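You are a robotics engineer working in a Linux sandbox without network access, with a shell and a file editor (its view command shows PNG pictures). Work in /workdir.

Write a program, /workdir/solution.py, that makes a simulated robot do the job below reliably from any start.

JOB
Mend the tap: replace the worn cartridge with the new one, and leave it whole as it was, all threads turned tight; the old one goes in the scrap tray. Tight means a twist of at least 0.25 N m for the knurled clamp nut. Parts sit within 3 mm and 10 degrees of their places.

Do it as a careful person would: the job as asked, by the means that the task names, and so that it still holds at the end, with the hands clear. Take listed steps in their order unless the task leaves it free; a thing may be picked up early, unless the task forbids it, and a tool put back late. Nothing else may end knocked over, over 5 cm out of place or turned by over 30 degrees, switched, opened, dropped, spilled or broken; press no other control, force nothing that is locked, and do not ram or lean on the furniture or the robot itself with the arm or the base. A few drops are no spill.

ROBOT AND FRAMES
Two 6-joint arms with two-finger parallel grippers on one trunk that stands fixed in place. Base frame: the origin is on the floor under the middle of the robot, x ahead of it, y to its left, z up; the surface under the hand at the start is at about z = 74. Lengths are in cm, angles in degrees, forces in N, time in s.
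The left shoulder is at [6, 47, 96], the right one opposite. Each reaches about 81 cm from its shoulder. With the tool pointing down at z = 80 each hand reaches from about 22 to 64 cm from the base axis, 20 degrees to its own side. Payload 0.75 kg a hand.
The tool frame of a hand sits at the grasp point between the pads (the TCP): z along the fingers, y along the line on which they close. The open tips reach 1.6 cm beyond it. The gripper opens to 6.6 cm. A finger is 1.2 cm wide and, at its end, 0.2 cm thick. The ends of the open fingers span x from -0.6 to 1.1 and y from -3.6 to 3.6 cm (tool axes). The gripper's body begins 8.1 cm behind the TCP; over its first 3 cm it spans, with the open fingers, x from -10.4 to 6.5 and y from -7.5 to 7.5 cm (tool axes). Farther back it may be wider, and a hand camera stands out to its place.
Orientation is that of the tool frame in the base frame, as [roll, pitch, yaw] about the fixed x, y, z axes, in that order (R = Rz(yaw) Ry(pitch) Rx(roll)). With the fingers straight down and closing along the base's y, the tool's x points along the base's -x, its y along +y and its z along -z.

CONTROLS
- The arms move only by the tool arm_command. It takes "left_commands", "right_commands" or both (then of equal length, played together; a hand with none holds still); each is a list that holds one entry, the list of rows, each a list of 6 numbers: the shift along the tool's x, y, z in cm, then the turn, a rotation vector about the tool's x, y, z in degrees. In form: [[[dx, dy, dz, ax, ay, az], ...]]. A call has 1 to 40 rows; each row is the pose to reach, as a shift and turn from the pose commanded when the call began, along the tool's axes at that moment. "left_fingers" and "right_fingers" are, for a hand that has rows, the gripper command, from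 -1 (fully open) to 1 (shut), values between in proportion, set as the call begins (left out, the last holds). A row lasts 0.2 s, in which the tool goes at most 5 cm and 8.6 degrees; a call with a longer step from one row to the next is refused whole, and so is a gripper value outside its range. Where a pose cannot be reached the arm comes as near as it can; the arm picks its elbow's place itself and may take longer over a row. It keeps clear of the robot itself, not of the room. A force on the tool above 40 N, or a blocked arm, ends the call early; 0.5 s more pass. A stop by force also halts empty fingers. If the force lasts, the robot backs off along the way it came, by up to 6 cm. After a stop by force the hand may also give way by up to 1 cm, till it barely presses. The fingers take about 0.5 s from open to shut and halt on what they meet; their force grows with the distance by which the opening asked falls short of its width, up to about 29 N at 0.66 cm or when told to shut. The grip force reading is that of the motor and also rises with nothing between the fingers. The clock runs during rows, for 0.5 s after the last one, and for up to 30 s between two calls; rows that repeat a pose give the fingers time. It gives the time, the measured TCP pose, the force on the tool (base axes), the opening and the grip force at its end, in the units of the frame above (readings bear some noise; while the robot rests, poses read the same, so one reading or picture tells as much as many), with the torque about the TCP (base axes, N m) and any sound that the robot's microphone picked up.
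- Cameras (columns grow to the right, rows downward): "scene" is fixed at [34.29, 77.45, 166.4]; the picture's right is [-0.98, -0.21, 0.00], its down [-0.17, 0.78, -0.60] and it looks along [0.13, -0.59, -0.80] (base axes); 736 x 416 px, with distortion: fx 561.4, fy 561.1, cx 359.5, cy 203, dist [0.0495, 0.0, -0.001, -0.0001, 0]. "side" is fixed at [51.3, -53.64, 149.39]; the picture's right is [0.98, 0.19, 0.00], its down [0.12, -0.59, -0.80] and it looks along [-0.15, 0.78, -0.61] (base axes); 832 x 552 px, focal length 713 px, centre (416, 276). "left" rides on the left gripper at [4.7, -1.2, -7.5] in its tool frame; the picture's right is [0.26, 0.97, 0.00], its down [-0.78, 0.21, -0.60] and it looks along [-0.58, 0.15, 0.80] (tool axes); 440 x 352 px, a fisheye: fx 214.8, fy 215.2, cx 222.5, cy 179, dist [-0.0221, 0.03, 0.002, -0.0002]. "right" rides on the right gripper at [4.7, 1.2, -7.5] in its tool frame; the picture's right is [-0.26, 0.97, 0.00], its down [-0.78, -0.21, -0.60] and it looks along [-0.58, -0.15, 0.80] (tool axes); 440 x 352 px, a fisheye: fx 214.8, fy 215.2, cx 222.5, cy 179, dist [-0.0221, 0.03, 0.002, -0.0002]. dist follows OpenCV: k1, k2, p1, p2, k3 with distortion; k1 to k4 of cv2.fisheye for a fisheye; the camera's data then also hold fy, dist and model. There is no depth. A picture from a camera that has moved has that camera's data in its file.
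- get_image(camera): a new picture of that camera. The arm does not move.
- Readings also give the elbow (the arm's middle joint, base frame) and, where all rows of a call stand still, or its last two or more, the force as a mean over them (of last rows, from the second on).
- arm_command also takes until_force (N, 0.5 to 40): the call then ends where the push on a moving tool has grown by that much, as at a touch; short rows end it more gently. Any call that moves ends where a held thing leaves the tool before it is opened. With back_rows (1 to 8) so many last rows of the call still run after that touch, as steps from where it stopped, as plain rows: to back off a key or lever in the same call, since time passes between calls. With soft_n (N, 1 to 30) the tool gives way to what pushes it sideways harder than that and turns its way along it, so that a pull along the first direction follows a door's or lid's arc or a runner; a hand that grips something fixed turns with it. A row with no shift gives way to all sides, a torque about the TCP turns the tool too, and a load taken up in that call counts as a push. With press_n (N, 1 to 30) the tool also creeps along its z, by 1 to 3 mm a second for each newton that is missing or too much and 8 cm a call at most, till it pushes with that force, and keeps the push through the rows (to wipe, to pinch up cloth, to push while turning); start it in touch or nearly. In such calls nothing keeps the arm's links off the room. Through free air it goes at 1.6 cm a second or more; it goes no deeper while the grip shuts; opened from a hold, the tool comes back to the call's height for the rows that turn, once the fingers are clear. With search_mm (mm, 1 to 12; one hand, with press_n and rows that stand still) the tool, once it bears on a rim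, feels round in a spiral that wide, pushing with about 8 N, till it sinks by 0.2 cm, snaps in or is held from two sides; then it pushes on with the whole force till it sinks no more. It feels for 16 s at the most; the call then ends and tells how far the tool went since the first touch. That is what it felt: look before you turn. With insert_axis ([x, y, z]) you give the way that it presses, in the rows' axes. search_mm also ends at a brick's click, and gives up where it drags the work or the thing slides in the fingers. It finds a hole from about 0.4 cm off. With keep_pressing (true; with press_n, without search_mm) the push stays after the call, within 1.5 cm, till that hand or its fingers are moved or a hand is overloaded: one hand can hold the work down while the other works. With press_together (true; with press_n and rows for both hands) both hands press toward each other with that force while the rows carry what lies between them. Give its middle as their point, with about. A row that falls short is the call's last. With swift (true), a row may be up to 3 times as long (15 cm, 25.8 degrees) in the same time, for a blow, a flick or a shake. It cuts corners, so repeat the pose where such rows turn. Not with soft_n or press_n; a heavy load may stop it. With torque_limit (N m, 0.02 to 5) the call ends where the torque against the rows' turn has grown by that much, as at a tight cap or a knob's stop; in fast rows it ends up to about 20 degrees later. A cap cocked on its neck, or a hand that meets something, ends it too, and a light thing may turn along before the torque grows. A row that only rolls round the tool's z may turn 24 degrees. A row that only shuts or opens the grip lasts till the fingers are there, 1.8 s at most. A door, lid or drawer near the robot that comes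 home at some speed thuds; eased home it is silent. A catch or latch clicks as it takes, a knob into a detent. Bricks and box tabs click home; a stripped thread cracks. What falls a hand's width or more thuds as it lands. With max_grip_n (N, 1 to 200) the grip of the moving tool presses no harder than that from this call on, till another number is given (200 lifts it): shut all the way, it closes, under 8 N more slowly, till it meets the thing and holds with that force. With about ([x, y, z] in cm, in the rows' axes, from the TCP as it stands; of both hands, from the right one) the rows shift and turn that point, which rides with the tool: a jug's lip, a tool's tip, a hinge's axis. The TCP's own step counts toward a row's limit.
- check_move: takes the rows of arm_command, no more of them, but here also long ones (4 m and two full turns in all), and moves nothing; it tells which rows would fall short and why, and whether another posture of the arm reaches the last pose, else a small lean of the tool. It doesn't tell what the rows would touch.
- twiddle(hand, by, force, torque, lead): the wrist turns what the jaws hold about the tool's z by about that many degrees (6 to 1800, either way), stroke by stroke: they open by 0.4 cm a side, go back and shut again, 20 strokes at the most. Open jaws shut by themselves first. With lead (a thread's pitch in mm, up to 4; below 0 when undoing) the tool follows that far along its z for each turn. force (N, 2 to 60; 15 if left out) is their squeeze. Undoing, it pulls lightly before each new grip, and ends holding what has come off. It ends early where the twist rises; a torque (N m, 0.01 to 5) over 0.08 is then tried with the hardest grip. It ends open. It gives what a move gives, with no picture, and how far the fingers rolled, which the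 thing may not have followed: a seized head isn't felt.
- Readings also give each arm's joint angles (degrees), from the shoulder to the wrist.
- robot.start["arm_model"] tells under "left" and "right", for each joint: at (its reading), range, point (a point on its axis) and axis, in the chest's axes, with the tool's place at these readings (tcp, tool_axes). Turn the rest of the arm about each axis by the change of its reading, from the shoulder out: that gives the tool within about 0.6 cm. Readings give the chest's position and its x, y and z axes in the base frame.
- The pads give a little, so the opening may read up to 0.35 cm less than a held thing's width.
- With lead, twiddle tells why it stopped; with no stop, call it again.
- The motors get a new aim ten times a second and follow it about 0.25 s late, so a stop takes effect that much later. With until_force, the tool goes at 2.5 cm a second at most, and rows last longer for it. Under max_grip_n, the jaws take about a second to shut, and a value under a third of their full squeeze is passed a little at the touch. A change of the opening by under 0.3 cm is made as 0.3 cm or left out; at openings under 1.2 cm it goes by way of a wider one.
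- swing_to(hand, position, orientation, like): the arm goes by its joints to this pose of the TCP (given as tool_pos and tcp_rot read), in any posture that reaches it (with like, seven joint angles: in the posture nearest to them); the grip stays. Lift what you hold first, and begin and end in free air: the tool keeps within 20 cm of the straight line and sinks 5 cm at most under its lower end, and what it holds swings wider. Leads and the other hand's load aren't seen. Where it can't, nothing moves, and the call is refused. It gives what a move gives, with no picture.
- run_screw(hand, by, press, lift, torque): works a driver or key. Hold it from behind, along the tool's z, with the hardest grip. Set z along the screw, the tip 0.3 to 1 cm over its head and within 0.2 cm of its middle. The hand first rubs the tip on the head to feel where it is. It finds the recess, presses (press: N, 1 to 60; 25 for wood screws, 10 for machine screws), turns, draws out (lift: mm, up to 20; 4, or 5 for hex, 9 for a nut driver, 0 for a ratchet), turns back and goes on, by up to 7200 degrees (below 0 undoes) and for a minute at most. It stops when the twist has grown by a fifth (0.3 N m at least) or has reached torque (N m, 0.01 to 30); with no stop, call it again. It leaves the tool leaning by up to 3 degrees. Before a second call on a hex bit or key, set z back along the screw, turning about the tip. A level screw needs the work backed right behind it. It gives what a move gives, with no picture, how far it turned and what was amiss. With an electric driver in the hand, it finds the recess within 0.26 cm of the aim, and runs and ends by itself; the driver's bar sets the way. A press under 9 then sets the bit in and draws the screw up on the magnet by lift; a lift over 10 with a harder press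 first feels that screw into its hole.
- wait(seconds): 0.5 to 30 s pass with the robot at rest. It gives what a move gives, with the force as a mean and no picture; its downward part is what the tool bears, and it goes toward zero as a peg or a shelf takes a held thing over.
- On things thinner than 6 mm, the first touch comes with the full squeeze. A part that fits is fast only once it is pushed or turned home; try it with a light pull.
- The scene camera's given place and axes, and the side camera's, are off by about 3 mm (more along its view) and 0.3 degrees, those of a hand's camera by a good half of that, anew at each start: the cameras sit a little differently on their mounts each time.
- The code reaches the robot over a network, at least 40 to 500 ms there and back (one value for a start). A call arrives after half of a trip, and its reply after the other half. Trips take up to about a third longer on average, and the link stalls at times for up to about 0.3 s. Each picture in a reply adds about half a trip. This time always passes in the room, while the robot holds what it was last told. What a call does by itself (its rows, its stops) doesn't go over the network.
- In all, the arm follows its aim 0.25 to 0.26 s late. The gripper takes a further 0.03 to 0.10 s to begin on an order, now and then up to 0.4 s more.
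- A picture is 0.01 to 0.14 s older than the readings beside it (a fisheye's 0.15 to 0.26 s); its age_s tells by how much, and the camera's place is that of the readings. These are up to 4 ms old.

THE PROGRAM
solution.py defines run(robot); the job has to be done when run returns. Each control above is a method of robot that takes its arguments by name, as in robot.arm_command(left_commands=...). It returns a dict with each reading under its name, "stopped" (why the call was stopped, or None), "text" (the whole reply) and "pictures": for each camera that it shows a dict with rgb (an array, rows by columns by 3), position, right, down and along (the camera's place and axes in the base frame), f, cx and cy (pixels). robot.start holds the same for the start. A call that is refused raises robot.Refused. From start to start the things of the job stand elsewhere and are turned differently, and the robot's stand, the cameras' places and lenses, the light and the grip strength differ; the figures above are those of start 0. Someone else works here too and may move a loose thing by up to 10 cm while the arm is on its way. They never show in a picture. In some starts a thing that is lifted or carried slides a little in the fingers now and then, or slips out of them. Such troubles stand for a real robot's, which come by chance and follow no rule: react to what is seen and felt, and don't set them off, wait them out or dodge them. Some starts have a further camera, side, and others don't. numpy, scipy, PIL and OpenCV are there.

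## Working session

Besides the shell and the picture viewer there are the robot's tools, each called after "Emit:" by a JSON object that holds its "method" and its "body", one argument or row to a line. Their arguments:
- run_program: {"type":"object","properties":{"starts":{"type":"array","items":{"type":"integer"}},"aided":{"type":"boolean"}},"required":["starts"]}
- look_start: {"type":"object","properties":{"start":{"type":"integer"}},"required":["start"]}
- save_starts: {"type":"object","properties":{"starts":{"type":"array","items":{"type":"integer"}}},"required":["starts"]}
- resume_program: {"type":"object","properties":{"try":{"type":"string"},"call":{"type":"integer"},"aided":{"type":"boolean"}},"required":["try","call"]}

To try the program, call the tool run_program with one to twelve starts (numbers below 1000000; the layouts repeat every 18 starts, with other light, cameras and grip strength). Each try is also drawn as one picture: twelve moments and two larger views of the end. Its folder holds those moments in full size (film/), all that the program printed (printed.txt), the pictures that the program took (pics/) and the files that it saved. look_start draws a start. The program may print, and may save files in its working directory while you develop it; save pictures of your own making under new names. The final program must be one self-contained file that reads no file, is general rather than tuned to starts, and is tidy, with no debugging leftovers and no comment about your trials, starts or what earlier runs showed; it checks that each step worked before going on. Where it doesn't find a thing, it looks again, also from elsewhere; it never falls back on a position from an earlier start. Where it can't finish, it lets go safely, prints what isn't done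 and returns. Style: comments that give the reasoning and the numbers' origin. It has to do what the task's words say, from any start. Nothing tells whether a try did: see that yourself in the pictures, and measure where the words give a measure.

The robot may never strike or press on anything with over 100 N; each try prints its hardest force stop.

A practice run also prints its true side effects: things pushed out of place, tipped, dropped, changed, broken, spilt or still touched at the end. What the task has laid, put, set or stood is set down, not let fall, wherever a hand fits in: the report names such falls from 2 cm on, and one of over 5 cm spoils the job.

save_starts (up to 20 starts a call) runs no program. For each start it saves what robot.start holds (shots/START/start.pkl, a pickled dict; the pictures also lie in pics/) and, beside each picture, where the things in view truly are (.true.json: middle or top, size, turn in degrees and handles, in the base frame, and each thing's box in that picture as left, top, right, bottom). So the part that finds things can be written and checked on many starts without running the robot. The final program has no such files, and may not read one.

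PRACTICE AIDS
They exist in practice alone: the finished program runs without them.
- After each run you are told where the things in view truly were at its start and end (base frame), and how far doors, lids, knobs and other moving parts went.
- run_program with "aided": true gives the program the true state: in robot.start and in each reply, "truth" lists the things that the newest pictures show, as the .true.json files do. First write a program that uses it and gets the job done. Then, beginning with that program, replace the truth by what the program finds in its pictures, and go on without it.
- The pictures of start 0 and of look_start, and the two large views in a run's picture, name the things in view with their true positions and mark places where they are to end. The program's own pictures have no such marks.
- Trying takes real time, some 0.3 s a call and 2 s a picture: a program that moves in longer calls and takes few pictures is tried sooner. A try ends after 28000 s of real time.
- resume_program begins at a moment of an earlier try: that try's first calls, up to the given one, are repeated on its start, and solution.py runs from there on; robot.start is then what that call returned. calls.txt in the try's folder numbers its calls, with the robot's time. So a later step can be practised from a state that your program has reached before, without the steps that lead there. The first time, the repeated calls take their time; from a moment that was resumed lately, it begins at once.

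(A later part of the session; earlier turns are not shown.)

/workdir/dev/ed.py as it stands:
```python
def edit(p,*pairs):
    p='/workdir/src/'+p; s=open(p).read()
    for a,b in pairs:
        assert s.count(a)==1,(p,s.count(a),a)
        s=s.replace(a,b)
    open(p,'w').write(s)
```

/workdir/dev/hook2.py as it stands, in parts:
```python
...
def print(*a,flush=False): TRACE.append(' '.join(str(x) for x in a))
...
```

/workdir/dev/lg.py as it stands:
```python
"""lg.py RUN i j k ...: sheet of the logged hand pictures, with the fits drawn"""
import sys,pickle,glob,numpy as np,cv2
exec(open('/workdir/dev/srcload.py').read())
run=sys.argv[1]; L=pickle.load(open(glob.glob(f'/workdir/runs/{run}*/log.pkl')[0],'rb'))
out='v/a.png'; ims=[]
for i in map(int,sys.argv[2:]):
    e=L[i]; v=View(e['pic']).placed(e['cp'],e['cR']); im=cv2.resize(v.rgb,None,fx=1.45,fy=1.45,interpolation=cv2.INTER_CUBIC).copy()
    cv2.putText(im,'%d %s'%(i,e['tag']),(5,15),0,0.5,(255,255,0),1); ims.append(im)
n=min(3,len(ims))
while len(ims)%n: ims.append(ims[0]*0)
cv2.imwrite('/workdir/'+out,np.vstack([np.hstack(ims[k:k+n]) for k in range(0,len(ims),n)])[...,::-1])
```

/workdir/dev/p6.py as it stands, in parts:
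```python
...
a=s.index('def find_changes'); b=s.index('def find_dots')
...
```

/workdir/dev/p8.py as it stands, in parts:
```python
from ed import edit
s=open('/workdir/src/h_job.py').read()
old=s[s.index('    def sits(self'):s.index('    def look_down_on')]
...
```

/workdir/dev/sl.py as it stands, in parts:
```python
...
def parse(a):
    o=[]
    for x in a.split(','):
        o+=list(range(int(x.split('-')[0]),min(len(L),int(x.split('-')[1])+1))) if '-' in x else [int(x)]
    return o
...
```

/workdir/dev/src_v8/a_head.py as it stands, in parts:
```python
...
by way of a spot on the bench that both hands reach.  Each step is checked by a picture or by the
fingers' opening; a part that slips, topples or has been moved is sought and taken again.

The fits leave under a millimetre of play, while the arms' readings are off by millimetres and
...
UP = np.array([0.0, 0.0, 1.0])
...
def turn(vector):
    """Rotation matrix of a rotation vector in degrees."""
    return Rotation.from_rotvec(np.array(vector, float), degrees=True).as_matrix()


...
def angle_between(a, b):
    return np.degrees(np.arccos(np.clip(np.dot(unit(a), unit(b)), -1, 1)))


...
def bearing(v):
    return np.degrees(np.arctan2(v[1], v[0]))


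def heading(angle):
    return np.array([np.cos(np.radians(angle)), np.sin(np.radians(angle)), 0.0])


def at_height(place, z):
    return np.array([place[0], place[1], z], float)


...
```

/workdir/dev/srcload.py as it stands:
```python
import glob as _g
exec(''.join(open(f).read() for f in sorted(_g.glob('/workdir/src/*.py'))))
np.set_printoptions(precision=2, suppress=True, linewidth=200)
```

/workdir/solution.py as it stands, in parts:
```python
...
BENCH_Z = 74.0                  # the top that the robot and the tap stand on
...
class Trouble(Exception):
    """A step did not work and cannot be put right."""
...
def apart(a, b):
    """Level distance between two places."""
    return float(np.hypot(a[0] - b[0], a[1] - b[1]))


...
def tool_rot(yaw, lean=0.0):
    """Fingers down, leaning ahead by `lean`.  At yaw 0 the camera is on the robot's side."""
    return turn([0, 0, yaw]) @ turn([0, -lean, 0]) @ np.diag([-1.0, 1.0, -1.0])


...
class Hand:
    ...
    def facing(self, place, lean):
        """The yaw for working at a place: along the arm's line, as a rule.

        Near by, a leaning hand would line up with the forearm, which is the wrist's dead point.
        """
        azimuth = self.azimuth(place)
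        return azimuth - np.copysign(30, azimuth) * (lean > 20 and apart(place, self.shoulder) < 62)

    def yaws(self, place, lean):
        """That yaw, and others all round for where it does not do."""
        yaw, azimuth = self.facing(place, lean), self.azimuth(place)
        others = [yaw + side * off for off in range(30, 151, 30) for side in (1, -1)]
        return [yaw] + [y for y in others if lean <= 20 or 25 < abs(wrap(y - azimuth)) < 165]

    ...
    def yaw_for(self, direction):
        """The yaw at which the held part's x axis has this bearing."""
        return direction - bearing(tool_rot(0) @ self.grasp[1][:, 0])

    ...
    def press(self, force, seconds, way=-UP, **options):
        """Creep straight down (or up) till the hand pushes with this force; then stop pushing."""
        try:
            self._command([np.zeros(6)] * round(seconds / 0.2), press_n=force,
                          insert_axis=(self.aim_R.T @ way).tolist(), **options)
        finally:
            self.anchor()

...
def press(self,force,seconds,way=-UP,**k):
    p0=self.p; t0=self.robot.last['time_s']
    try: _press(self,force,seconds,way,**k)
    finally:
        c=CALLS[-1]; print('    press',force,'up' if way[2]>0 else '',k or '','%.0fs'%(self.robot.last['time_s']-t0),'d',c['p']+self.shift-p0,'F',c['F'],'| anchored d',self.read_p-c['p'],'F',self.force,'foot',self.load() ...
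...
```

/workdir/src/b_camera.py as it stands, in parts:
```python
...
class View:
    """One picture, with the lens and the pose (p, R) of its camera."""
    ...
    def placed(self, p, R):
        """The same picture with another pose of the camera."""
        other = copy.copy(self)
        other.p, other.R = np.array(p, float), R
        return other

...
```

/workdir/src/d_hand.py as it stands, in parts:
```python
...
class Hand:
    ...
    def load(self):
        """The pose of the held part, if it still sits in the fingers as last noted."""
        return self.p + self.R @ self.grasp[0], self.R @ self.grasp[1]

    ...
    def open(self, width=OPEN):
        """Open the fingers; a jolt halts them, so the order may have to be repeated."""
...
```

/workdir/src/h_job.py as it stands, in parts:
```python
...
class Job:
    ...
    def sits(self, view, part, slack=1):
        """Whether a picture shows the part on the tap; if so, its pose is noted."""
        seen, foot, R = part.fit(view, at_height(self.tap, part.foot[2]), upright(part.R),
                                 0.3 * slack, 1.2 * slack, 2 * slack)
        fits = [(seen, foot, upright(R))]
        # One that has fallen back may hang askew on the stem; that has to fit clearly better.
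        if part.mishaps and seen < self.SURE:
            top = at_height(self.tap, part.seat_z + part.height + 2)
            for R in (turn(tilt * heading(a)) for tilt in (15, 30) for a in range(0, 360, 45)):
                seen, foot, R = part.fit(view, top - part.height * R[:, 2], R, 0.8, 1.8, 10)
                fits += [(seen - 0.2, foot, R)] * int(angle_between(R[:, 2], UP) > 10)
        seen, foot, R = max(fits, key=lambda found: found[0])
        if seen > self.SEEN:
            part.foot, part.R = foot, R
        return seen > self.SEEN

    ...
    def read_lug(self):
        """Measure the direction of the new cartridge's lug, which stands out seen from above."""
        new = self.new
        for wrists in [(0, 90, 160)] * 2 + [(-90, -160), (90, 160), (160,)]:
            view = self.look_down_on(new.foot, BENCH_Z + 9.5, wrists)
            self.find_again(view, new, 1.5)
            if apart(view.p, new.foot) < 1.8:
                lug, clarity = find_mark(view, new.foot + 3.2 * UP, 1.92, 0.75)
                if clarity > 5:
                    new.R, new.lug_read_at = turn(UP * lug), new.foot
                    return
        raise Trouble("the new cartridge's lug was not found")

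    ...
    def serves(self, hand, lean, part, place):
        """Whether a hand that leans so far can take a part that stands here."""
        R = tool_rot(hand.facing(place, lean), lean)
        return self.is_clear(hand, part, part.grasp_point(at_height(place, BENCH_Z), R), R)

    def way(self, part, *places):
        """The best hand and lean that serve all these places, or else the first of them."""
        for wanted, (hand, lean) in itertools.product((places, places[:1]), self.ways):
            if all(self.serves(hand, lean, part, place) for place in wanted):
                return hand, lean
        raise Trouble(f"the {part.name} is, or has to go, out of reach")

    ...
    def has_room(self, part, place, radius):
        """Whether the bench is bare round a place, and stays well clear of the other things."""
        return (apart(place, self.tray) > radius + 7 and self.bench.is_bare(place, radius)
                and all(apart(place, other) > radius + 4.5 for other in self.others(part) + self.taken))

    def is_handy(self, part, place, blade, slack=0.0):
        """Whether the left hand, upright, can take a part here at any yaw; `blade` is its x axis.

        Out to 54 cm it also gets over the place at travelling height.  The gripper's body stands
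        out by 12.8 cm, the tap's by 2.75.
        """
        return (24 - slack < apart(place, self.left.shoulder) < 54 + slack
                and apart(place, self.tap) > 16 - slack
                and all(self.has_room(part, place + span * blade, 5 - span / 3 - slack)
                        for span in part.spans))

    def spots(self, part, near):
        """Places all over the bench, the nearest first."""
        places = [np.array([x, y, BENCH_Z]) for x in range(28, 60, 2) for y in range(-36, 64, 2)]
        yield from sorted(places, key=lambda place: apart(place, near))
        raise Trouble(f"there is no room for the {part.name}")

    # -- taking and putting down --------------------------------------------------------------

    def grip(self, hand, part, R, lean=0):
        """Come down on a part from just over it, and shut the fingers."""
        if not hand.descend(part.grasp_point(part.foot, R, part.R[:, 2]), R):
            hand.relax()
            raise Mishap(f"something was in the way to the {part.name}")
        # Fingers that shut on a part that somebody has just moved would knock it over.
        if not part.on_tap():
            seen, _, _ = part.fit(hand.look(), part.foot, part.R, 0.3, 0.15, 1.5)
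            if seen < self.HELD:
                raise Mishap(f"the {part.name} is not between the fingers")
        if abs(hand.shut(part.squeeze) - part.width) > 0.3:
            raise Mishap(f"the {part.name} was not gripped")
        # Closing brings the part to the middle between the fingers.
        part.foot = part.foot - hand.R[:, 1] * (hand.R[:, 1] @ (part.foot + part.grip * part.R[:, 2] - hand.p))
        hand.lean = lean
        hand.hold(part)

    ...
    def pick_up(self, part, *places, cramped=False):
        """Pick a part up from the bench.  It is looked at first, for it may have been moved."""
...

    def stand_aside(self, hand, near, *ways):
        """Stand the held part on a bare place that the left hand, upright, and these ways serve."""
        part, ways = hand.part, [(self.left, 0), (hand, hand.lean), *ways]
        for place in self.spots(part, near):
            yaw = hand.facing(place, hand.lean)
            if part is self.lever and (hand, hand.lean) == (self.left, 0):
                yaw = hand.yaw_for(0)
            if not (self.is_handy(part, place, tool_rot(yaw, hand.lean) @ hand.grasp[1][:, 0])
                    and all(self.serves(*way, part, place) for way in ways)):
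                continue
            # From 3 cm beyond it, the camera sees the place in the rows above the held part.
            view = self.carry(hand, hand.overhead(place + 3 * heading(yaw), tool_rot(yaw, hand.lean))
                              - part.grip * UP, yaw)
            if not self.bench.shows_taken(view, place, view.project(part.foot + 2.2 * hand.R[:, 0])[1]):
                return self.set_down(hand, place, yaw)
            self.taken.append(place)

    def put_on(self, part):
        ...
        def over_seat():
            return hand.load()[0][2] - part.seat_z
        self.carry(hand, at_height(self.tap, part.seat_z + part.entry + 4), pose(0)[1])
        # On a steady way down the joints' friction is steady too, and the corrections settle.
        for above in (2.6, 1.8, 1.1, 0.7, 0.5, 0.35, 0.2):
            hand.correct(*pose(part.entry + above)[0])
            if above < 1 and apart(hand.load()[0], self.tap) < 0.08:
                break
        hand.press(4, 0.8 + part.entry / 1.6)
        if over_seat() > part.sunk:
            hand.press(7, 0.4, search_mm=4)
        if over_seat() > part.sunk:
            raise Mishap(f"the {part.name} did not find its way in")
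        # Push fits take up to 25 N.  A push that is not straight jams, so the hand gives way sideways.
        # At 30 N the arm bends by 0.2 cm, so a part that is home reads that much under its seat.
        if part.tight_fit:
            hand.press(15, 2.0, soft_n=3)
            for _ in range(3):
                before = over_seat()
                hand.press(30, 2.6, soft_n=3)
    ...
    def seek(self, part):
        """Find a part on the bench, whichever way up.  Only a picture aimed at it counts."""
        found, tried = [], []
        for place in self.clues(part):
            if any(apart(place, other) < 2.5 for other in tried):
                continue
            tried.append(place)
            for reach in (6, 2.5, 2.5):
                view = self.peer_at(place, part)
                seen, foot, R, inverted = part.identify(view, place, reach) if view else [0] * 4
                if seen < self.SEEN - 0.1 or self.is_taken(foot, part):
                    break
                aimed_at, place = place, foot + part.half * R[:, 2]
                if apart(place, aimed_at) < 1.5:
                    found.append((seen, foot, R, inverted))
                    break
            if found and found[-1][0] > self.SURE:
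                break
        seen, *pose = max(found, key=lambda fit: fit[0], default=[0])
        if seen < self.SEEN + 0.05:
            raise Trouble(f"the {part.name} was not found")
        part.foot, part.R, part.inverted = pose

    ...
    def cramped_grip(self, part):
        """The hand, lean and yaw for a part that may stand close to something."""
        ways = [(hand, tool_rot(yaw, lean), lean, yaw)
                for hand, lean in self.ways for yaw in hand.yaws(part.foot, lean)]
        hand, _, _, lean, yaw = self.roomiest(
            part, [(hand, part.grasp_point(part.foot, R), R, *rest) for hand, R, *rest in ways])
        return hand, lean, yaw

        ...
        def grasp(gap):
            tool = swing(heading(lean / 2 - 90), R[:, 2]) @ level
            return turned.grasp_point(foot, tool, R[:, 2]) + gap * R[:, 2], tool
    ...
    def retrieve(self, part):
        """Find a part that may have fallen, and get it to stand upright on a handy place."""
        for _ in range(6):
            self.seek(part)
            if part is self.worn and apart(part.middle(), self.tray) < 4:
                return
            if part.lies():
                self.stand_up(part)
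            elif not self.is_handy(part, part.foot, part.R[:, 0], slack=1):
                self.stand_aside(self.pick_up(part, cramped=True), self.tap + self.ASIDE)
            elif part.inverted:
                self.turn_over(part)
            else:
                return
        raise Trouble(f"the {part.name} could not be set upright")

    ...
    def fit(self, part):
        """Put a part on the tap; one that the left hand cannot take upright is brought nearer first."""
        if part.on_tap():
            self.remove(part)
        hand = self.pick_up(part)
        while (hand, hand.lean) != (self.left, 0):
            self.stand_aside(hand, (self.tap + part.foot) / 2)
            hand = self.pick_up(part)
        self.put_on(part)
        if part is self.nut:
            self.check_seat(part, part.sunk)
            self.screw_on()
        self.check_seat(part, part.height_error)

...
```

```bash
cd /workdir && grep -n "" runs/045_start5/trace.txt | cut -c1-170 | sed -n '/DROP clamp/,$p' | grep -v "lying\|changes" | head -70
```

```text
208:DROP clamp nut in put_on clamp from [34. 25. 89.]
209:the clamp nut slipped; trying again
210:> recover clamp nut n 438 t 839 wall 727
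211:> retrieve clamp nut n 440 t 841 wall 728
212:> seek clamp nut n 440 t 841 wall 728
213:    fit 69 clamp nu q 0.00 [37.65 28.31 74.  ] d [ 3.91  2.91 -0.  ] tilt 0.0 yaw -0.0 T [34.4, 24.9] y-90 t0 z74.0
214:    fit 69 clamp nu-INV q 0.00 [34.69 21.47 74.  ] d [ 0.95 -3.93  0.  ] tilt 0.0 yaw -0.0 T [34.4, 24.9] y-90 t0 z74.0
217:    fit 70 clamp nu q 0.66 [22.73 34.73 73.96] d [ 0.23 -0.77 -0.04] tilt 0.1 yaw 0.0 T [34.4, 24.9] y-90 t0 z74.0
218:    fit 70 clamp nu-INV q 0.88 [22.81 34.69 74.05] d [ 0.31 -0.81  0.05] tilt 0.2 yaw 0.0 T [34.4, 24.9] y-90 t0 z74.0
220:FOUND clamp nut [22.8 34.7 75.1] inverted T [34.4, 24.9] y-90 t0 z74.0
221:> pick_up clamp nut n 448 t 857 wall 742
222:    fit 71 clamp nu-INV q 0.53 [22.88 35.18 74.03] d [0.07 0.49 0.03] tilt 0.3 yaw -0.0 T [34.4, 24.9] y-90 t0 z74.0
223:      look 72 left score 0.50 [0.25 0.19 0.18] [0.04 1.65 2.61]
224:    fit 72 clamp nu-INV q 0.00 [22.74 34.88 73.96] d [-0.14 -0.31 -0.07] tilt 0.8 yaw -0.0 T [34.4, 24.9] y-90 t0 z74.0
225:    grip left 15 calls 7 w 6.61 j6 -131 held None F [-0.6  0.1  2.3]
226:the clamp nut is not between the fingers; trying again
227:> recover clamp nut n 460 t 874 wall 753
228:> retrieve clamp nut n 461 t 876 wall 754
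229:> seek clamp nut n 461 t 876 wall 754
230:    fit 73 clamp nu q 0.70 [22.78 34.72 73.99] d [-0.1  -0.47 -0.01] tilt 0.1 yaw -0.0 T [34.4, 24.9] y-90 t0 z74.0
231:    fit 73 clamp nu-INV q 0.89 [22.82 34.71 74.07] d [-0.06 -0.47  0.07] tilt 0.0 yaw 0.0 T [34.4, 24.9] y-90 t0 z74.0
233:FOUND clamp nut [22.8 34.7 75.1] inverted T [34.4, 24.9] y-90 t0 z74.0
234:> pick_up clamp nut n 466 t 885 wall 760
235:      look 74 left score 0.58 [0.4  0.12 0.15] [0.4  1.15 2.75]
236:    fit 74 clamp nu-INV q 0.50 [23.07 34.75 74.01] d [0.25 0.05 0.01] tilt 0.2 yaw -0.0 T [34.4, 24.9] y-90 t0 z74.0
237:    grip left 15 calls 21 w 6.61 j6 152 held None F [ 1.1 -2.4 -0.6]
238:something was in the way to the clamp nut; trying again
239:> recover clamp nut n 492 t 911 wall 775
240:> retrieve clamp nut n 493 t 913 wall 776
241:> seek clamp nut n 493 t 913 wall 776
242:    fit 75 clamp nu q 0.75 [22.81 34.71 74.03] d [-0.25 -0.04  0.03] tilt 0.1 yaw -0.0 T [34.4, 24.9] y-90 t0 z74.0
243:    fit 75 clamp nu-INV q 0.90 [22.8  34.73 74.04] d [-0.27 -0.03  0.04] tilt 0.2 yaw 0.0 T [34.4, 24.9] y-90 t0 z74.0
245:FOUND clamp nut [22.8 34.7 75.1] inverted T [34.4, 24.9] y-90 t0 z74.0
246:> pick_up clamp nut n 498 t 921 wall 782
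247:    fit 76 clamp nu-INV q 0.61 [22.94 34.39 73.98] d [ 0.14 -0.34 -0.02] tilt 0.1 yaw 0.0 T [34.4, 24.9] y-90 t0 z74.0
248:      look 77 left score 0.49 [0.32 0.03 0.24] [0.33 1.63 2.66]
249:    fit 77 clamp nu-INV q 0.00 [22.71 34.68 73.97] d [-0.23  0.29 -0.02] tilt 0.3 yaw -0.0 T [34.4, 24.9] y-90 t0 z74.0
250:    grip left 15 calls 7 w 6.61 j6 -155 held None F [-2.3  1.2  1.9]
251:the clamp nut is not between the fingers; trying again
252:> recover clamp nut n 510 t 937 wall 792
253:> retrieve clamp nut n 511 t 939 wall 793
254:> seek clamp nut n 511 t 939 wall 793
255:    fit 78 clamp nu q 0.65 [22.78 34.65 74.  ] d [-0.16  0.26  0.  ] tilt 0.1 yaw -0.0 T [34.4, 24.9] y-90 t0 z74.0
256:    fit 78 clamp nu-INV q 0.96 [22.81 34.67 74.06] d [-0.13  0.28  0.06] tilt 0.1 yaw -0.0 T [34.4, 24.9] y-90 t0 z74.0
258:FOUND clamp nut [22.8 34.7 75.1] inverted T [34.4, 24.9] y-90 t0 z74.0
259:> pick_up clamp nut n 516 t 948 wall 799
260:    fit 79 clamp nu-INV q 0.52 [23.02 34.4  73.98] d [ 0.21 -0.27 -0.02] tilt 0.2 yaw 0.0 T [34.4, 24.9] y-90 t0 z74.0
261:    grip left 25 calls 21 w 6.61 j6 104 held None F [-0.3 -1.2 -1.2]
262:something was in the way to the clamp nut; trying again
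263:> recover clamp nut n 541 t 975 wall 814
264:> retrieve clamp nut n 542 t 976 wall 815
265:> seek clamp nut n 542 t 976 wall 815
266:    fit 80 clamp nu q 0.56 [22.77 34.7  73.99] d [-0.25  0.3  -0.01] tilt 0.1 yaw 0.0 T [34.4, 24.9] y-90 t0 z74.0
267:    fit 80 clamp nu-INV q 0.94 [22.83 34.76 74.06] d [-0.19  0.36  0.06] tilt 0.2 yaw -0.0 T [34.4, 24.9] y-90 t0 z74.0
269:FOUND clamp nut [22.8 34.8 75.1] inverted T [34.4, 24.9] y-90 t0 z74.0
270:> pick_up clamp nut n 546 t 986 wall 821
271:    fit 81 clamp nu-INV q 0.00 [22.82 34.61 74.  ] d [-0.01 -0.15  0.  ] tilt 0.1 yaw -0.0 T [34.4, 24.9] y-90 t0 z74.0
272:    fit 81 clamp nu-INV q 0.00 [22.82 34.61 74.  ] d [-0.01 -0.15  0.  ] tilt 0.1 yaw -0.0 T [34.4, 24.9] y-90 t0 z74.0
273:the clamp nut does not stand where it was; trying again
274:> recover clamp nut n 551 t 996 wall 828
275:> retrieve clamp nut n 552 t 998 wall 829
276:> seek clamp nut n 552 t 998 wall 829
277:    fit 82 clamp nu q 0.66 [22.81 34.74 74.02] d [-0.01 -0.01  0.02] tilt 0.1 yaw -0.0 T [34.4, 24.9] y-90 t0 z74.0
278:    fit 82 clamp nu-INV q 0.91 [22.83 34.74 74.05] d [ 0.01 -0.02  0.05] tilt 0.3 yaw 0.0 T [34.4, 24.9] y-90 t0 z74.0
280:FOUND clamp nut [22.8 34.7 75.1] inverted T [34.4, 24.9] y-90 t0 z74.0
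281:> pick_up clamp nut n 557 t 1006 wall 835
282:      look 83 left score 0.65 [0.36 0.33 0.25] [1.1  0.95 2.82]
283:    fit 83 clamp nu-INV q 0.00 [22.84 34.83 74.01] d [0.01 0.09 0.01] tilt 0.1 yaw -0.0 T [34.4, 24.9] y-90 t0 z74.0
284:    fit 83 clamp nu-INV q 0.00 [22.84 34.83 74.  ] d [ 0.01  0.1  -0.  ] tilt 0.1 yaw -0.0 T [34.4, 24.9] y-90 t0 z74.0
285:the clamp nut does not stand where it was; trying again
```

```bash
cd /workdir && grep -n "" runs/045_start4/trace.txt | cut -c1-170 | sed -n '/DROP lever/,$p' | grep -v "lying\|changes" | head -40; grep -n "" runs/045_start4/trace.txt | cut -c1-170 | grep -B12 -A3 "right hand does not"; grep -B8 "the lever slipped" runs/045_start4/trace.txt | head -12 | cut -c1-170
```

```text
364:DROP lever in put_on lever from [40. 24. 95.]
365:the lever slipped; trying again
366:> recover lever n 717 t 1411 wall 1186
367:> retrieve lever n 719 t 1413 wall 1188
368:> seek lever n 719 t 1413 wall 1188
369:    fit 127 lever q 0.81 [41.02 25.05 73.97] d [-3.14  5.52 -0.03] tilt 0.1 yaw 14.6 T [44.8, 26.3] y-75 t0 z74.0
370:    fit 128 lever q 0.66 [41.   24.99 73.99] d [-0.01 -0.06 -0.01] tilt 0.2 yaw 14.8 T [44.8, 26.3] y-75 t0 z74.0
372:    fit 129 lever q 0.00 [38.5 10.5 74. ] d [0. 0. 0.] tilt 0.0 yaw 0.0 T [44.8, 26.3] y-75 t0 z74.0
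373:    fit 129 lever q 0.00 [38.5 10.5 74. ] d [0. 0. 0.] tilt 0.0 yaw 0.0 T [44.8, 26.3] y-75 t0 z74.0
374:    fit 129 lever-INV q 0.00 [42.22  8.55 74.  ] d [ 3.72 -1.95 -0.  ] tilt 0.0 yaw 82.0 T [44.8, 26.3] y-75 t0 z74.0
375:    fit 130 lever q 0.09 [48.45 -1.22 74.  ] d [-5.55 -5.72 -0.  ] tilt 0.0 yaw -152.4 T [44.8, 26.3] y-75 t0 z74.0
376:    fit 130 lever q 0.09 [48.45 -1.22 74.  ] d [-5.55 -5.72 -0.  ] tilt 0.0 yaw -152.4 T [44.8, 26.3] y-75 t0 z74.0
377:    fit 130 lever-INV q 0.31 [48.4   4.72 74.01] d [-5.6   0.22  0.01] tilt 0.0 yaw -42.0 T [44.8, 26.3] y-75 t0 z74.0
378:    fit 131 lever q 0.76 [41.02 25.02 73.99] d [ 0.02  3.02 -0.01] tilt 0.0 yaw 14.5 T [44.8, 26.3] y-75 t0 z74.0
379:    fit 132 lever q 0.65 [41.01 24.99 73.98] d [-0.02 -0.03 -0.02] tilt 0.2 yaw 14.9 T [44.8, 26.3] y-75 t0 z74.0
380:    fit 133 lever q 0.00 [24.   2.5 74. ] d [0. 0. 0.] tilt 0.0 yaw 0.0 T [44.8, 26.3] y-75 t0 z74.0
381:    fit 133 lever q 0.00 [24.   2.5 74. ] d [0. 0. 0.] tilt 0.0 yaw 0.0 T [44.8, 26.3] y-75 t0 z74.0
382:    fit 133 lever-INV q 0.27 [19.06 -1.27 74.01] d [-4.94 -3.77  0.01] tilt 0.0 yaw 100.0 T [44.8, 26.3] y-75 t0 z74.0
383:    strangers 134 [(79, 19), (41, 24), (56, 20), (43, 7), (89, -30), (73, -3), (79, -19), (60, -5)]
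384:    fit 135 lever q 0.65 [41.01 24.99 73.98] d [ 0.01  0.24 -0.02] tilt 0.2 yaw 15.0 T [44.8, 26.3] y-75 t0 z74.0
385:    fit 136 lever q 0.00 [56.   20.25 74.  ] d [0. 0. 0.] tilt 0.0 yaw 0.0 T [44.8, 26.3] y-75 t0 z74.0
386:    fit 136 lever q 0.00 [56.   20.25 74.  ] d [0. 0. 0.] tilt 0.0 yaw 0.0 T [44.8, 26.3] y-75 t0 z74.0
387:    fit 136 lever-INV q 0.55 [56.56 14.14 74.01] d [ 0.56 -6.11  0.01] tilt 0.1 yaw 96.0 T [44.8, 26.3] y-75 t0 z74.0
388:    fit 137 lever q 0.00 [56.56 14.14 74.  ] d [0. 0. 0.] tilt 0.0 yaw 0.0 T [44.8, 26.3] y-75 t0 z74.0
389:    fit 137 lever q 0.00 [56.56 14.14 74.  ] d [0. 0. 0.] tilt 0.0 yaw 0.0 T [44.8, 26.3] y-75 t0 z74.0
390:    fit 137 lever-INV q 0.24 [58.97 16.04 74.02] d [2.41 1.9  0.02] tilt 0.1 yaw -94.0 T [44.8, 26.3] y-75 t0 z74.0
391:    fit 138 lever q 0.00 [47.45  0.17 74.01] d [ 3.95 -7.58  0.01] tilt 0.1 yaw 114.9 T [44.8, 26.3] y-75 t0 z74.0
392:    fit 138 lever q 0.00 [47.45  0.17 74.01] d [ 3.95 -7.58  0.01] tilt 0.1 yaw 114.9 T [44.8, 26.3] y-75 t0 z74.0
393:    fit 138 lever-INV q 0.52 [46.51  6.35 74.01] d [ 3.01 -1.4   0.01] tilt 0.0 yaw 86.0 T [44.8, 26.3] y-75 t0 z74.0
394:    fit 139 lever q 0.00 [46.51  6.35 74.  ] d [0. 0. 0.] tilt 0.0 yaw 0.0 T [44.8, 26.3] y-75 t0 z74.0
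395:    fit 139 lever q 0.00 [46.51  6.35 74.  ] d [0. 0. 0.] tilt 0.0 yaw 0.0 T [44.8, 26.3] y-75 t0 z74.0
396:    fit 139 lever-INV q 0.44 [47.33  6.09 74.  ] d [ 0.81 -0.26 -0.  ] tilt 0.1 yaw -116.0 T [44.8, 26.3] y-75 t0 z74.0
397:    strangers 140 [(80, 39), (55, 8), (91, 40), (46, 28), (44, 8), (88, -26), (83, -37), (59, -2)]
398:    fit 141 lever q 0.00 [55.   8.5 74. ] d [0. 0. 0.] tilt 0.0 yaw 0.0 T [44.8, 26.3] y-75 t0 z74.0
399:    fit 141 lever q 0.00 [55.   8.5 74. ] d [0. 0. 0.] tilt 0.0 yaw 0.0 T [44.8, 26.3] y-75 t0 z74.0
400:    fit 141 lever-INV q 0.00 [51.01  6.42 74.  ] d [-3.99 -2.08 -0.  ] tilt 0.0 yaw -68.0 T [44.8, 26.3] y-75 t0 z74.0
401:    fit 142 lever q 0.00 [47.92 -3.9  74.  ] d [ 6.42 -1.4   0.  ] tilt 0.1 yaw -86.4 T [44.8, 26.3] y-75 t0 z74.0
402:    fit 142 lever q 0.00 [47.92 -3.9  74.  ] d [ 6.42 -1.4   0.  ] tilt 0.1 yaw -86.4 T [44.8, 26.3] y-75 t0 z74.0
403:    fit 142 lever-INV q 0.00 [46.54 -5.72 74.  ] d [ 5.04 -3.22 -0.  ] tilt 0.1 yaw 94.0 T [44.8, 26.3] y-75 t0 z74.0
404:    strangers 143 [(45, 4), (80, 20), (40, 23), (49, 26), (41, -2), (64, 73), (81, 45), (45, 71)]
90:    fit 34 shroud q 0.51 [40.36 42.31 73.96] d [ 0.29  0.1  -0.04] tilt 0.3 yaw 0.0 T [40.4, 42.7] y118 t180 z74.0
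91:    fit 34 shroud-INV q 0.81 [40.07 42.21 74.02] d [-0.    0.    0.02] tilt 0.3 yaw 0.0 T [40.4, 42.7] y118 t180 z74.0
92:    lying 34 shroud q 0.46 [46.2  37.19 76.71] head 61 T [40.4, 42.7] y118 t180 z74.0
93:FOUND shroud [40.1 42.2 75.6] inverted T [40.4, 42.7] y118 t180 z74.0
94:> turn_over shroud n 154 t 361 wall 328
95:> pick_up shroud n 154 t 361 wall 328
96:    fit 35 shroud-INV q 0.84 [40.05 42.21 74.02] d [-0.02 -0.    0.02] tilt 0.4 yaw 0.0 T [40.4, 42.7] y118 t180 z74.0
97:    fit 36 shroud-INV q 0.69 [40.04 42.19 73.99] d [-0.01 -0.02 -0.03] tilt 0.7 yaw -0.0 T [40.4, 42.7] y118 t180 z74.0
98:    grip left 0 calls 8 w 5.47 j6 -2 held [ 0.47 -0.02  2.45] F [-0.8  1.   2.9]
99:      look 38 right score 0.00 [-0.48 -0.01 -0.42] [-2.91 -2.04 -0.66]
100:    fit 38 shroud q 0.87 [1.97 0.29 1.52] d [1.97 0.29 1.52] tilt 4.4 yaw -88.9 T [35.6, 0.6] y-166 t93 z94.4
101:    fit 39 shroud q 0.30 [-0.96 -0.   -0.06] d [-0.96 -0.   -0.06] tilt 0.6 yaw -93.1 T [35.6, 0.6] y-166 t93 z94.3
102:the right hand does not see the shroud; trying again
103:> recover shroud n 178 t 407 wall 371
104:> stand_aside shroud n 183 t 426 wall 387
105:    fit 40 shroud-INV q 0.69 [42.5  40.32 94.23] d [ 0.06 -0.05  0.06] tilt 5.7 yaw -2.8 T [42.9, 40.9] y123 t175 z93.9
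    fit 98 shroud q 0.74 [48.62 14.71 85.2 ] d [0.02 0.01 0.73] tilt 0.4 yaw 111.2 T [49.0, 15.0] y-53 t0 z85.2
> pick_up lever n 605 t 1191 wall 1023
    fit 99 lever q 0.00 [40.06 32.   74.  ] d [0. 0. 0.] tilt 0.0 yaw 0.4 T [40.4, 28.7] y-79 t0 z74.0
    fit 99 lever q 0.75 [36.62 27.73 73.99] d [-3.44 -4.28 -0.01] tilt 0.1 yaw 10.0 T [40.4, 28.7] y-79 t0 z74.0
    fit 100 lever q 0.76 [36.62 27.73 73.96] d [ 0.01  0.01 -0.04] tilt 0.2 yaw 10.3 T [40.4, 28.7] y-79 t0 z74.0
    fit 101 lever q 0.75 [36.68 27.76 73.98] d [0.06 0.03 0.01] tilt 0.1 yaw 10.8 T [40.4, 28.7] y-79 t0 z74.0
    grip left 0 calls 8 w 4.06 j6 39 held [ 0.24 -0.01  2.02] F [ 0.4 -0.9  2.1]
   STOP 622 stopped in row 5 (left hand): the held thing left the tool
the lever slipped; trying again
--
    strangers 124 [(42, 28), (88, 50), (81, 24), (55, 18), (88, 63), (84, 30), (57, 10), (52, 24)]
FOUND lever [35.9 27.9 75.1] upright T [39.7, 28.9] y-79 t0 z74.0
```

```bash
cd /workdir/dev && cat > t63.py <<'EOF'
import pickle,glob,time
exec(open('srcload.py').read())
for run,idx,cls in (('045_start11',(55,56,57,58),Shroud),('044_start0',(12,14,16),Nut),('044_start12',(18,20),Ring),('044_start9',(20,22,24),Nut),('044_start11',(33,35),Nut)):
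    L=pickle.load(open('/workdir/runs/'+run+'/log.pkl','rb'))
    for i in idx:
        l=L[i]; f=l['fits'][0]; tap=f[1]; part=cls(); v=View(l['pic']).placed(l['cp'],l['cR']); t0=time.time()
        tilts = [turn(tilt * heading(a)) for tilt in (18, 35) for a in range(0, 360, 30)]
        mid = at_height(tap, part.seat_z + part.half + 2)
        q,foot,R=max((part.fit(v, mid - part.half * R[:, 2], R, 1.8, 1.5, 10) for R in tilts),key=lambda found: found[0])
        print(run,i,'sits %.2f'%f[6],'| hangs %.2f tilt %.0f az %.0f'%(q,angle_between(R[:,2],UP),bearing(R[:,2])),foot+part.height/2*R[:,2],'%.1fs'%(time.time()-t0),flush=True)
EOF
python3 t63.py; python3 lg.py 045_start11 55 56 57
```

```text
045_start11 55 sits 0.46 | hangs 0.96 tilt 39 az 10 [50.65 24.9  88.94] 6.4s
045_start11 56 sits 0.47 | hangs 0.91 tilt 39 az 10 [50.64 24.87 88.99] 5.4s
045_start11 57 sits 0.51 | hangs 0.90 tilt 39 az 10 [50.63 24.87 88.96] 4.8s
045_start11 58 sits 0.46 | hangs 0.94 tilt 38 az 9 [50.65 24.88 88.96] 5.9s
044_start0 12 sits 0.78 | hangs 0.65 tilt 11 az 78 [48.3  24.86 86.96] 5.6s
044_start0 14 sits 0.44 | hangs 0.99 tilt 28 az 154 [47.86 25.14 89.21] 4.5s
044_start0 16 sits 0.40 | hangs 0.98 tilt 28 az 156 [47.89 25.12 89.22] 3.8s
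044_start12 18 sits 0.50 | hangs 0.97 tilt 33 az 144 [48.08 24.94 88.82] 6.0s
044_start12 20 sits 0.47 | hangs 0.97 tilt 34 az 150 [48.04 24.92 88.8 ] 6.2s
044_start9 20 sits 0.38 | hangs 0.88 tilt 17 az -7 [49.61 14.71 87.94] 5.0s
044_start9 22 sits 0.63 | hangs 0.93 tilt 18 az -11 [49.58 14.65 87.98] 3.7s
044_start9 24 sits 0.56 | hangs 0.72 tilt 9 az 58 [49.24 14.66 87.67] 4.7s
044_start11 33 sits 0.80 | hangs 0.82 tilt 12 az -27 [48.82 24.43 87.81] 4.4s
044_start11 35 sits 0.75 | hangs 0.70 tilt 19 az -127 [49.19 24.47 87.63] 4.0s
```

View /workdir/v/a.png

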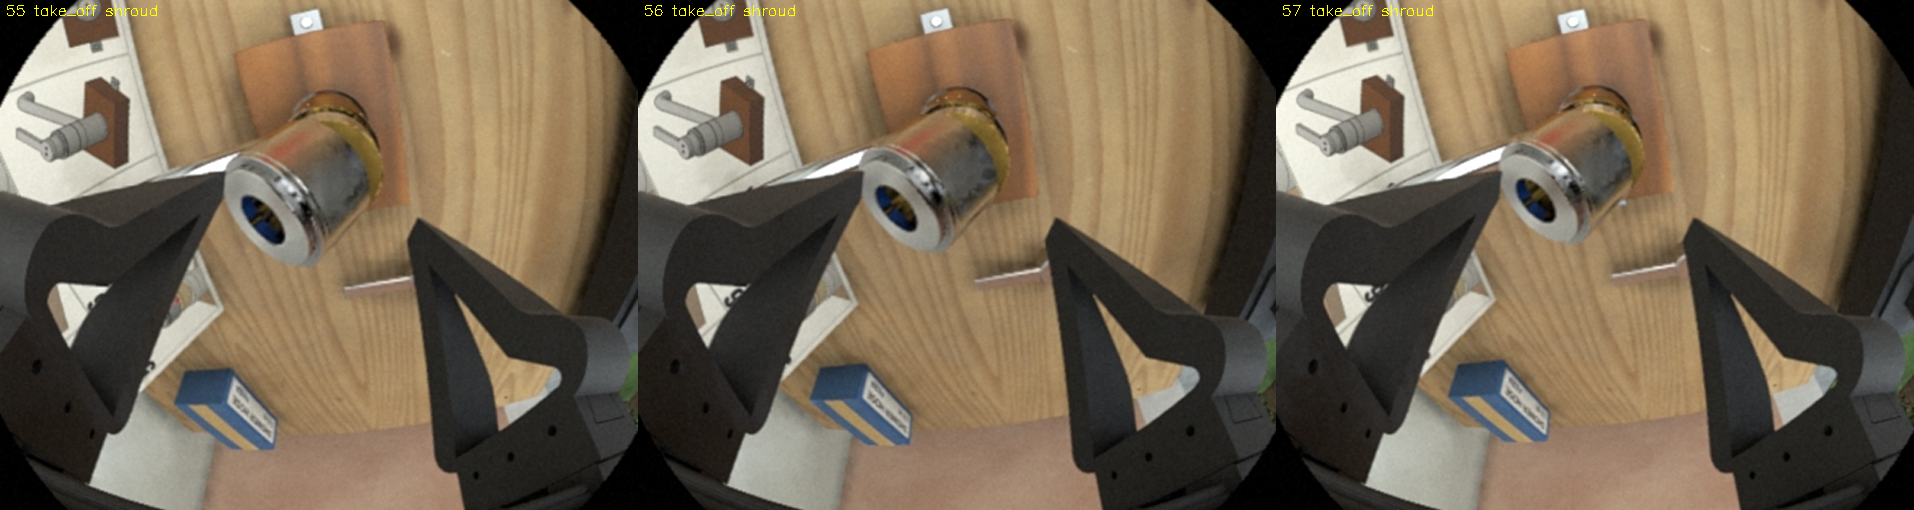

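```bash
cd /workdir/dev && cat > p9.py <<'EOF'
from ed import edit
s=open('/workdir/src/h_job.py').read()
old=s[s.index('    def is_handy'):s.index('    # -- taking and putting down')]
old2=s[s.index('    def stand_aside'):s.index('            # From 3 cm beyond it')]
edit('h_job.py',
('''            top = at_height(self.tap, part.seat_z + part.height + 2)
            for R in (turn(tilt * heading(a)) for tilt in (15, 30) for a in range(0, 360, 45)):
                seen, foot, R = part.fit(view, top - part.height * R[:, 2], R, 0.8, 1.8, 10)
''','''            middle = at_height(self.tap, part.seat_z + part.half + 2)
            for R in (turn(tilt * heading(a)) for tilt in (18, 35) for a in range(0, 360, 30)):
                seen, foot, R = part.fit(view, middle - part.half * R[:, 2], R, 1.8, 1.5, 10)
'''),
(old,'''    def is_free(self, part, place, blade, slack=0.0):
        """Whether a part, with `blade` as its x axis, and a hand on it have room here.

        The gripper's body stands out by 12.8 cm, the tap's by 2.75.
        """
        return apart(place, self.tap) > 16 - slack and all(
            self.has_room(part, place + span * blade, 5 - span / 3 - slack) for span in part.spans)

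    def is_handy(self, place, slack=0.0):
        """Whether the left hand gets over a place upright, at travelling height."""
        return 24 - slack < apart(place, self.left.shoulder) < 54 + slack

    def spots(self, part, near):
        """Places all over the bench: the handy ones first, and of like ones the nearest."""
        places = [np.array([x, y, BENCH_Z]) for x in range(28, 60, 2) for y in range(-36, 64, 2)]
        yield from sorted(places, key=lambda place: (not self.is_handy(place), apart(place, near)))
        raise Trouble(f"there is no room for the {part.name}")

'''),
(old2,'''    def stand_aside(self, hand, near, *ways):
        """Stand the held part on a free place that the left hand and these other ways serve."""
        part, ways = hand.part, [(hand, hand.lean), *ways]
        for place in self.spots(part, near):
            yaw, left = hand.facing(place, hand.lean), (self.left, 0 if self.is_handy(place) else 33)
            if part is self.lever and (hand, hand.lean) == (self.left, 0):
                yaw = hand.yaw_for(0)
            if not (self.is_free(part, place, tool_rot(yaw, hand.lean) @ hand.grasp[1][:, 0])
                    and all(self.serves(*way, part, place) for way in (left, *ways))):
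                continue
'''),
('''            elif not self.is_handy(part, part.foot, part.R[:, 0], slack=1):
''','''            elif not (self.is_handy(part.foot, 1) and self.is_free(part, part.foot, part.R[:, 0], 1)):
'''),
('''        if over_seat() > part.sunk:
            hand.press(7, 0.4, search_mm=4)
''','''        for _ in range(2):      # past one edge, it may catch on the next
            if over_seat() > part.sunk:
                hand.press(7, 0.4, search_mm=4)
'''),
('''        hand = self.pick_up(part)
        while (hand, hand.lean) != (self.left, 0):
            self.stand_aside(hand, (self.tap + part.foot) / 2)
            hand = self.pick_up(part)
''','''        hand = self.pick_up(part)
        for _ in range(4):
            if (hand, hand.lean) == (self.left, 0):
                break
            self.stand_aside(hand, (self.tap + part.foot) / 2)
            hand = self.pick_up(part, self.tap + self.ASIDE)
        else:
            raise Trouble(f"the {part.name} could not be brought to the left hand")
'''),
('''        ways = [(hand, tool_rot(yaw, lean), lean, yaw)
                for hand, lean in self.ways for yaw in hand.yaws(part.foot, lean)]
''','''        ways = [(hand, tool_rot(yaw, lean), lean, yaw)
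                for hand, lean in sorted(self.ways, key=lambda way: way[0] is self.right)
                for yaw in hand.yaws(part.foot, lean)]
'''),
('''            if found and found[-1][0] > self.SURE:
''','''            if found and found[-1][0] > self.SEEN + 0.13:
'''),
('''        if seen < self.SEEN + 0.05:
''','''        if seen < self.SEEN + 0.07:      # chance fits give up to 0.56 here, the part 0.65 to 0.95
'''),
)
EOF
python3 p9.py && ./mk.sh && awk 'length>108{print FILENAME": "FNR": "length}' ../src/*.py; python3 -m pyflakes ../solution.py 2>&1 | head; awk '{print length}' ../solution.py | sort -n | uniq -c | tail -12
```

```text
2048 ../solution.py
../src/h_job.py: 266: 111
python3.13: No module named pyflakes
     30 97
     13 98
     23 99
     16 100
     13 101
      9 102
     13 103
     12 104
      2 105
      3 106
      3 107
      1 111
```

```bash
cd /workdir/dev && cat > p10.py <<'EOF'
from ed import edit
import glob
edit('h_job.py',
('''        part.foot = part.foot - hand.R[:, 1] * (hand.R[:, 1] @ (part.foot + part.grip * part.R[:, 2] - hand.p))
''','''        closing = hand.R[:, 1]
        part.foot = part.foot - closing * (closing @ (part.foot + part.grip * part.R[:, 2] - hand.p))
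'''),
('''        for wrists in [(0, 90, 160)] * 2 + [(-90, -160), (90, 160), (160,)]:
''','''        # The first picture may only serve to aim the second; the others are from other sides.
        for wrists in [(0, 90, 160)] * 2 + [(-90, -160), (90, 160), (160,)]:
'''),
('''      # chance fits give up to 0.56 here, the part 0.65 to 0.95
''','''     # within 1.5 cm of the aim, chance fits stay under that
'''))
edit('a_head.py',('''fingers' opening; a part that slips, topples or has been moved is sought and taken again.
''','''fingers' opening; a part that slips, topples or has been moved is sought, set upright (on the
bench, or from hand to hand) and taken again.
'''))
for f in sorted(glob.glob('/workdir/src/*.py')):
    s=open(f).read().rstrip('\n')+'\n'
    if not f.endswith('a_head.py'): s='\n\n'+s.lstrip('\n')
    open(f,'w').write(s)
EOF
python3 p10.py && ./mk.sh && python3 - <<'EOF'
import ast,re,collections
s=open('/workdir/solution.py').read(); t=ast.parse(s)
names=[n.name for n in ast.walk(t) if isinstance(n,(ast.FunctionDef,ast.ClassDef))]
for n in ast.walk(t):
    if isinstance(n,ast.Assign):
        for x in n.targets:
            for y in ast.walk(x):
                if isinstance(y,ast.Name) and isinstance(y.ctx,ast.Store): names.append(y.id)
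                if isinstance(y,ast.Attribute) and isinstance(y.ctx,ast.Store): names.append(y.attr)
    if isinstance(n,(ast.Import,ast.ImportFrom)): names+= [a.asname or a.name for a in n.names]
print([n for n in set(names) if len(re.findall(r'\b'+n+r'\b',s))<2])
print('triple blanks',s.count('\n\n\n\n'), 'prints',re.findall(r'print\(.*',s))
EOF
cp -r ../src src_v9; cp ../solution.py solution_046.py
```

```text
2049 ../solution.py
[]
triple blanks 0 prints ['print(f"{mishap}; trying again")', 'print(f"Stopped: {trouble}.  Not done: {\', \'.join(name for name, _ in steps[done:])}.")', 'print("The tap is mended, and the worn cartridge is in the scrap tray.")']
```

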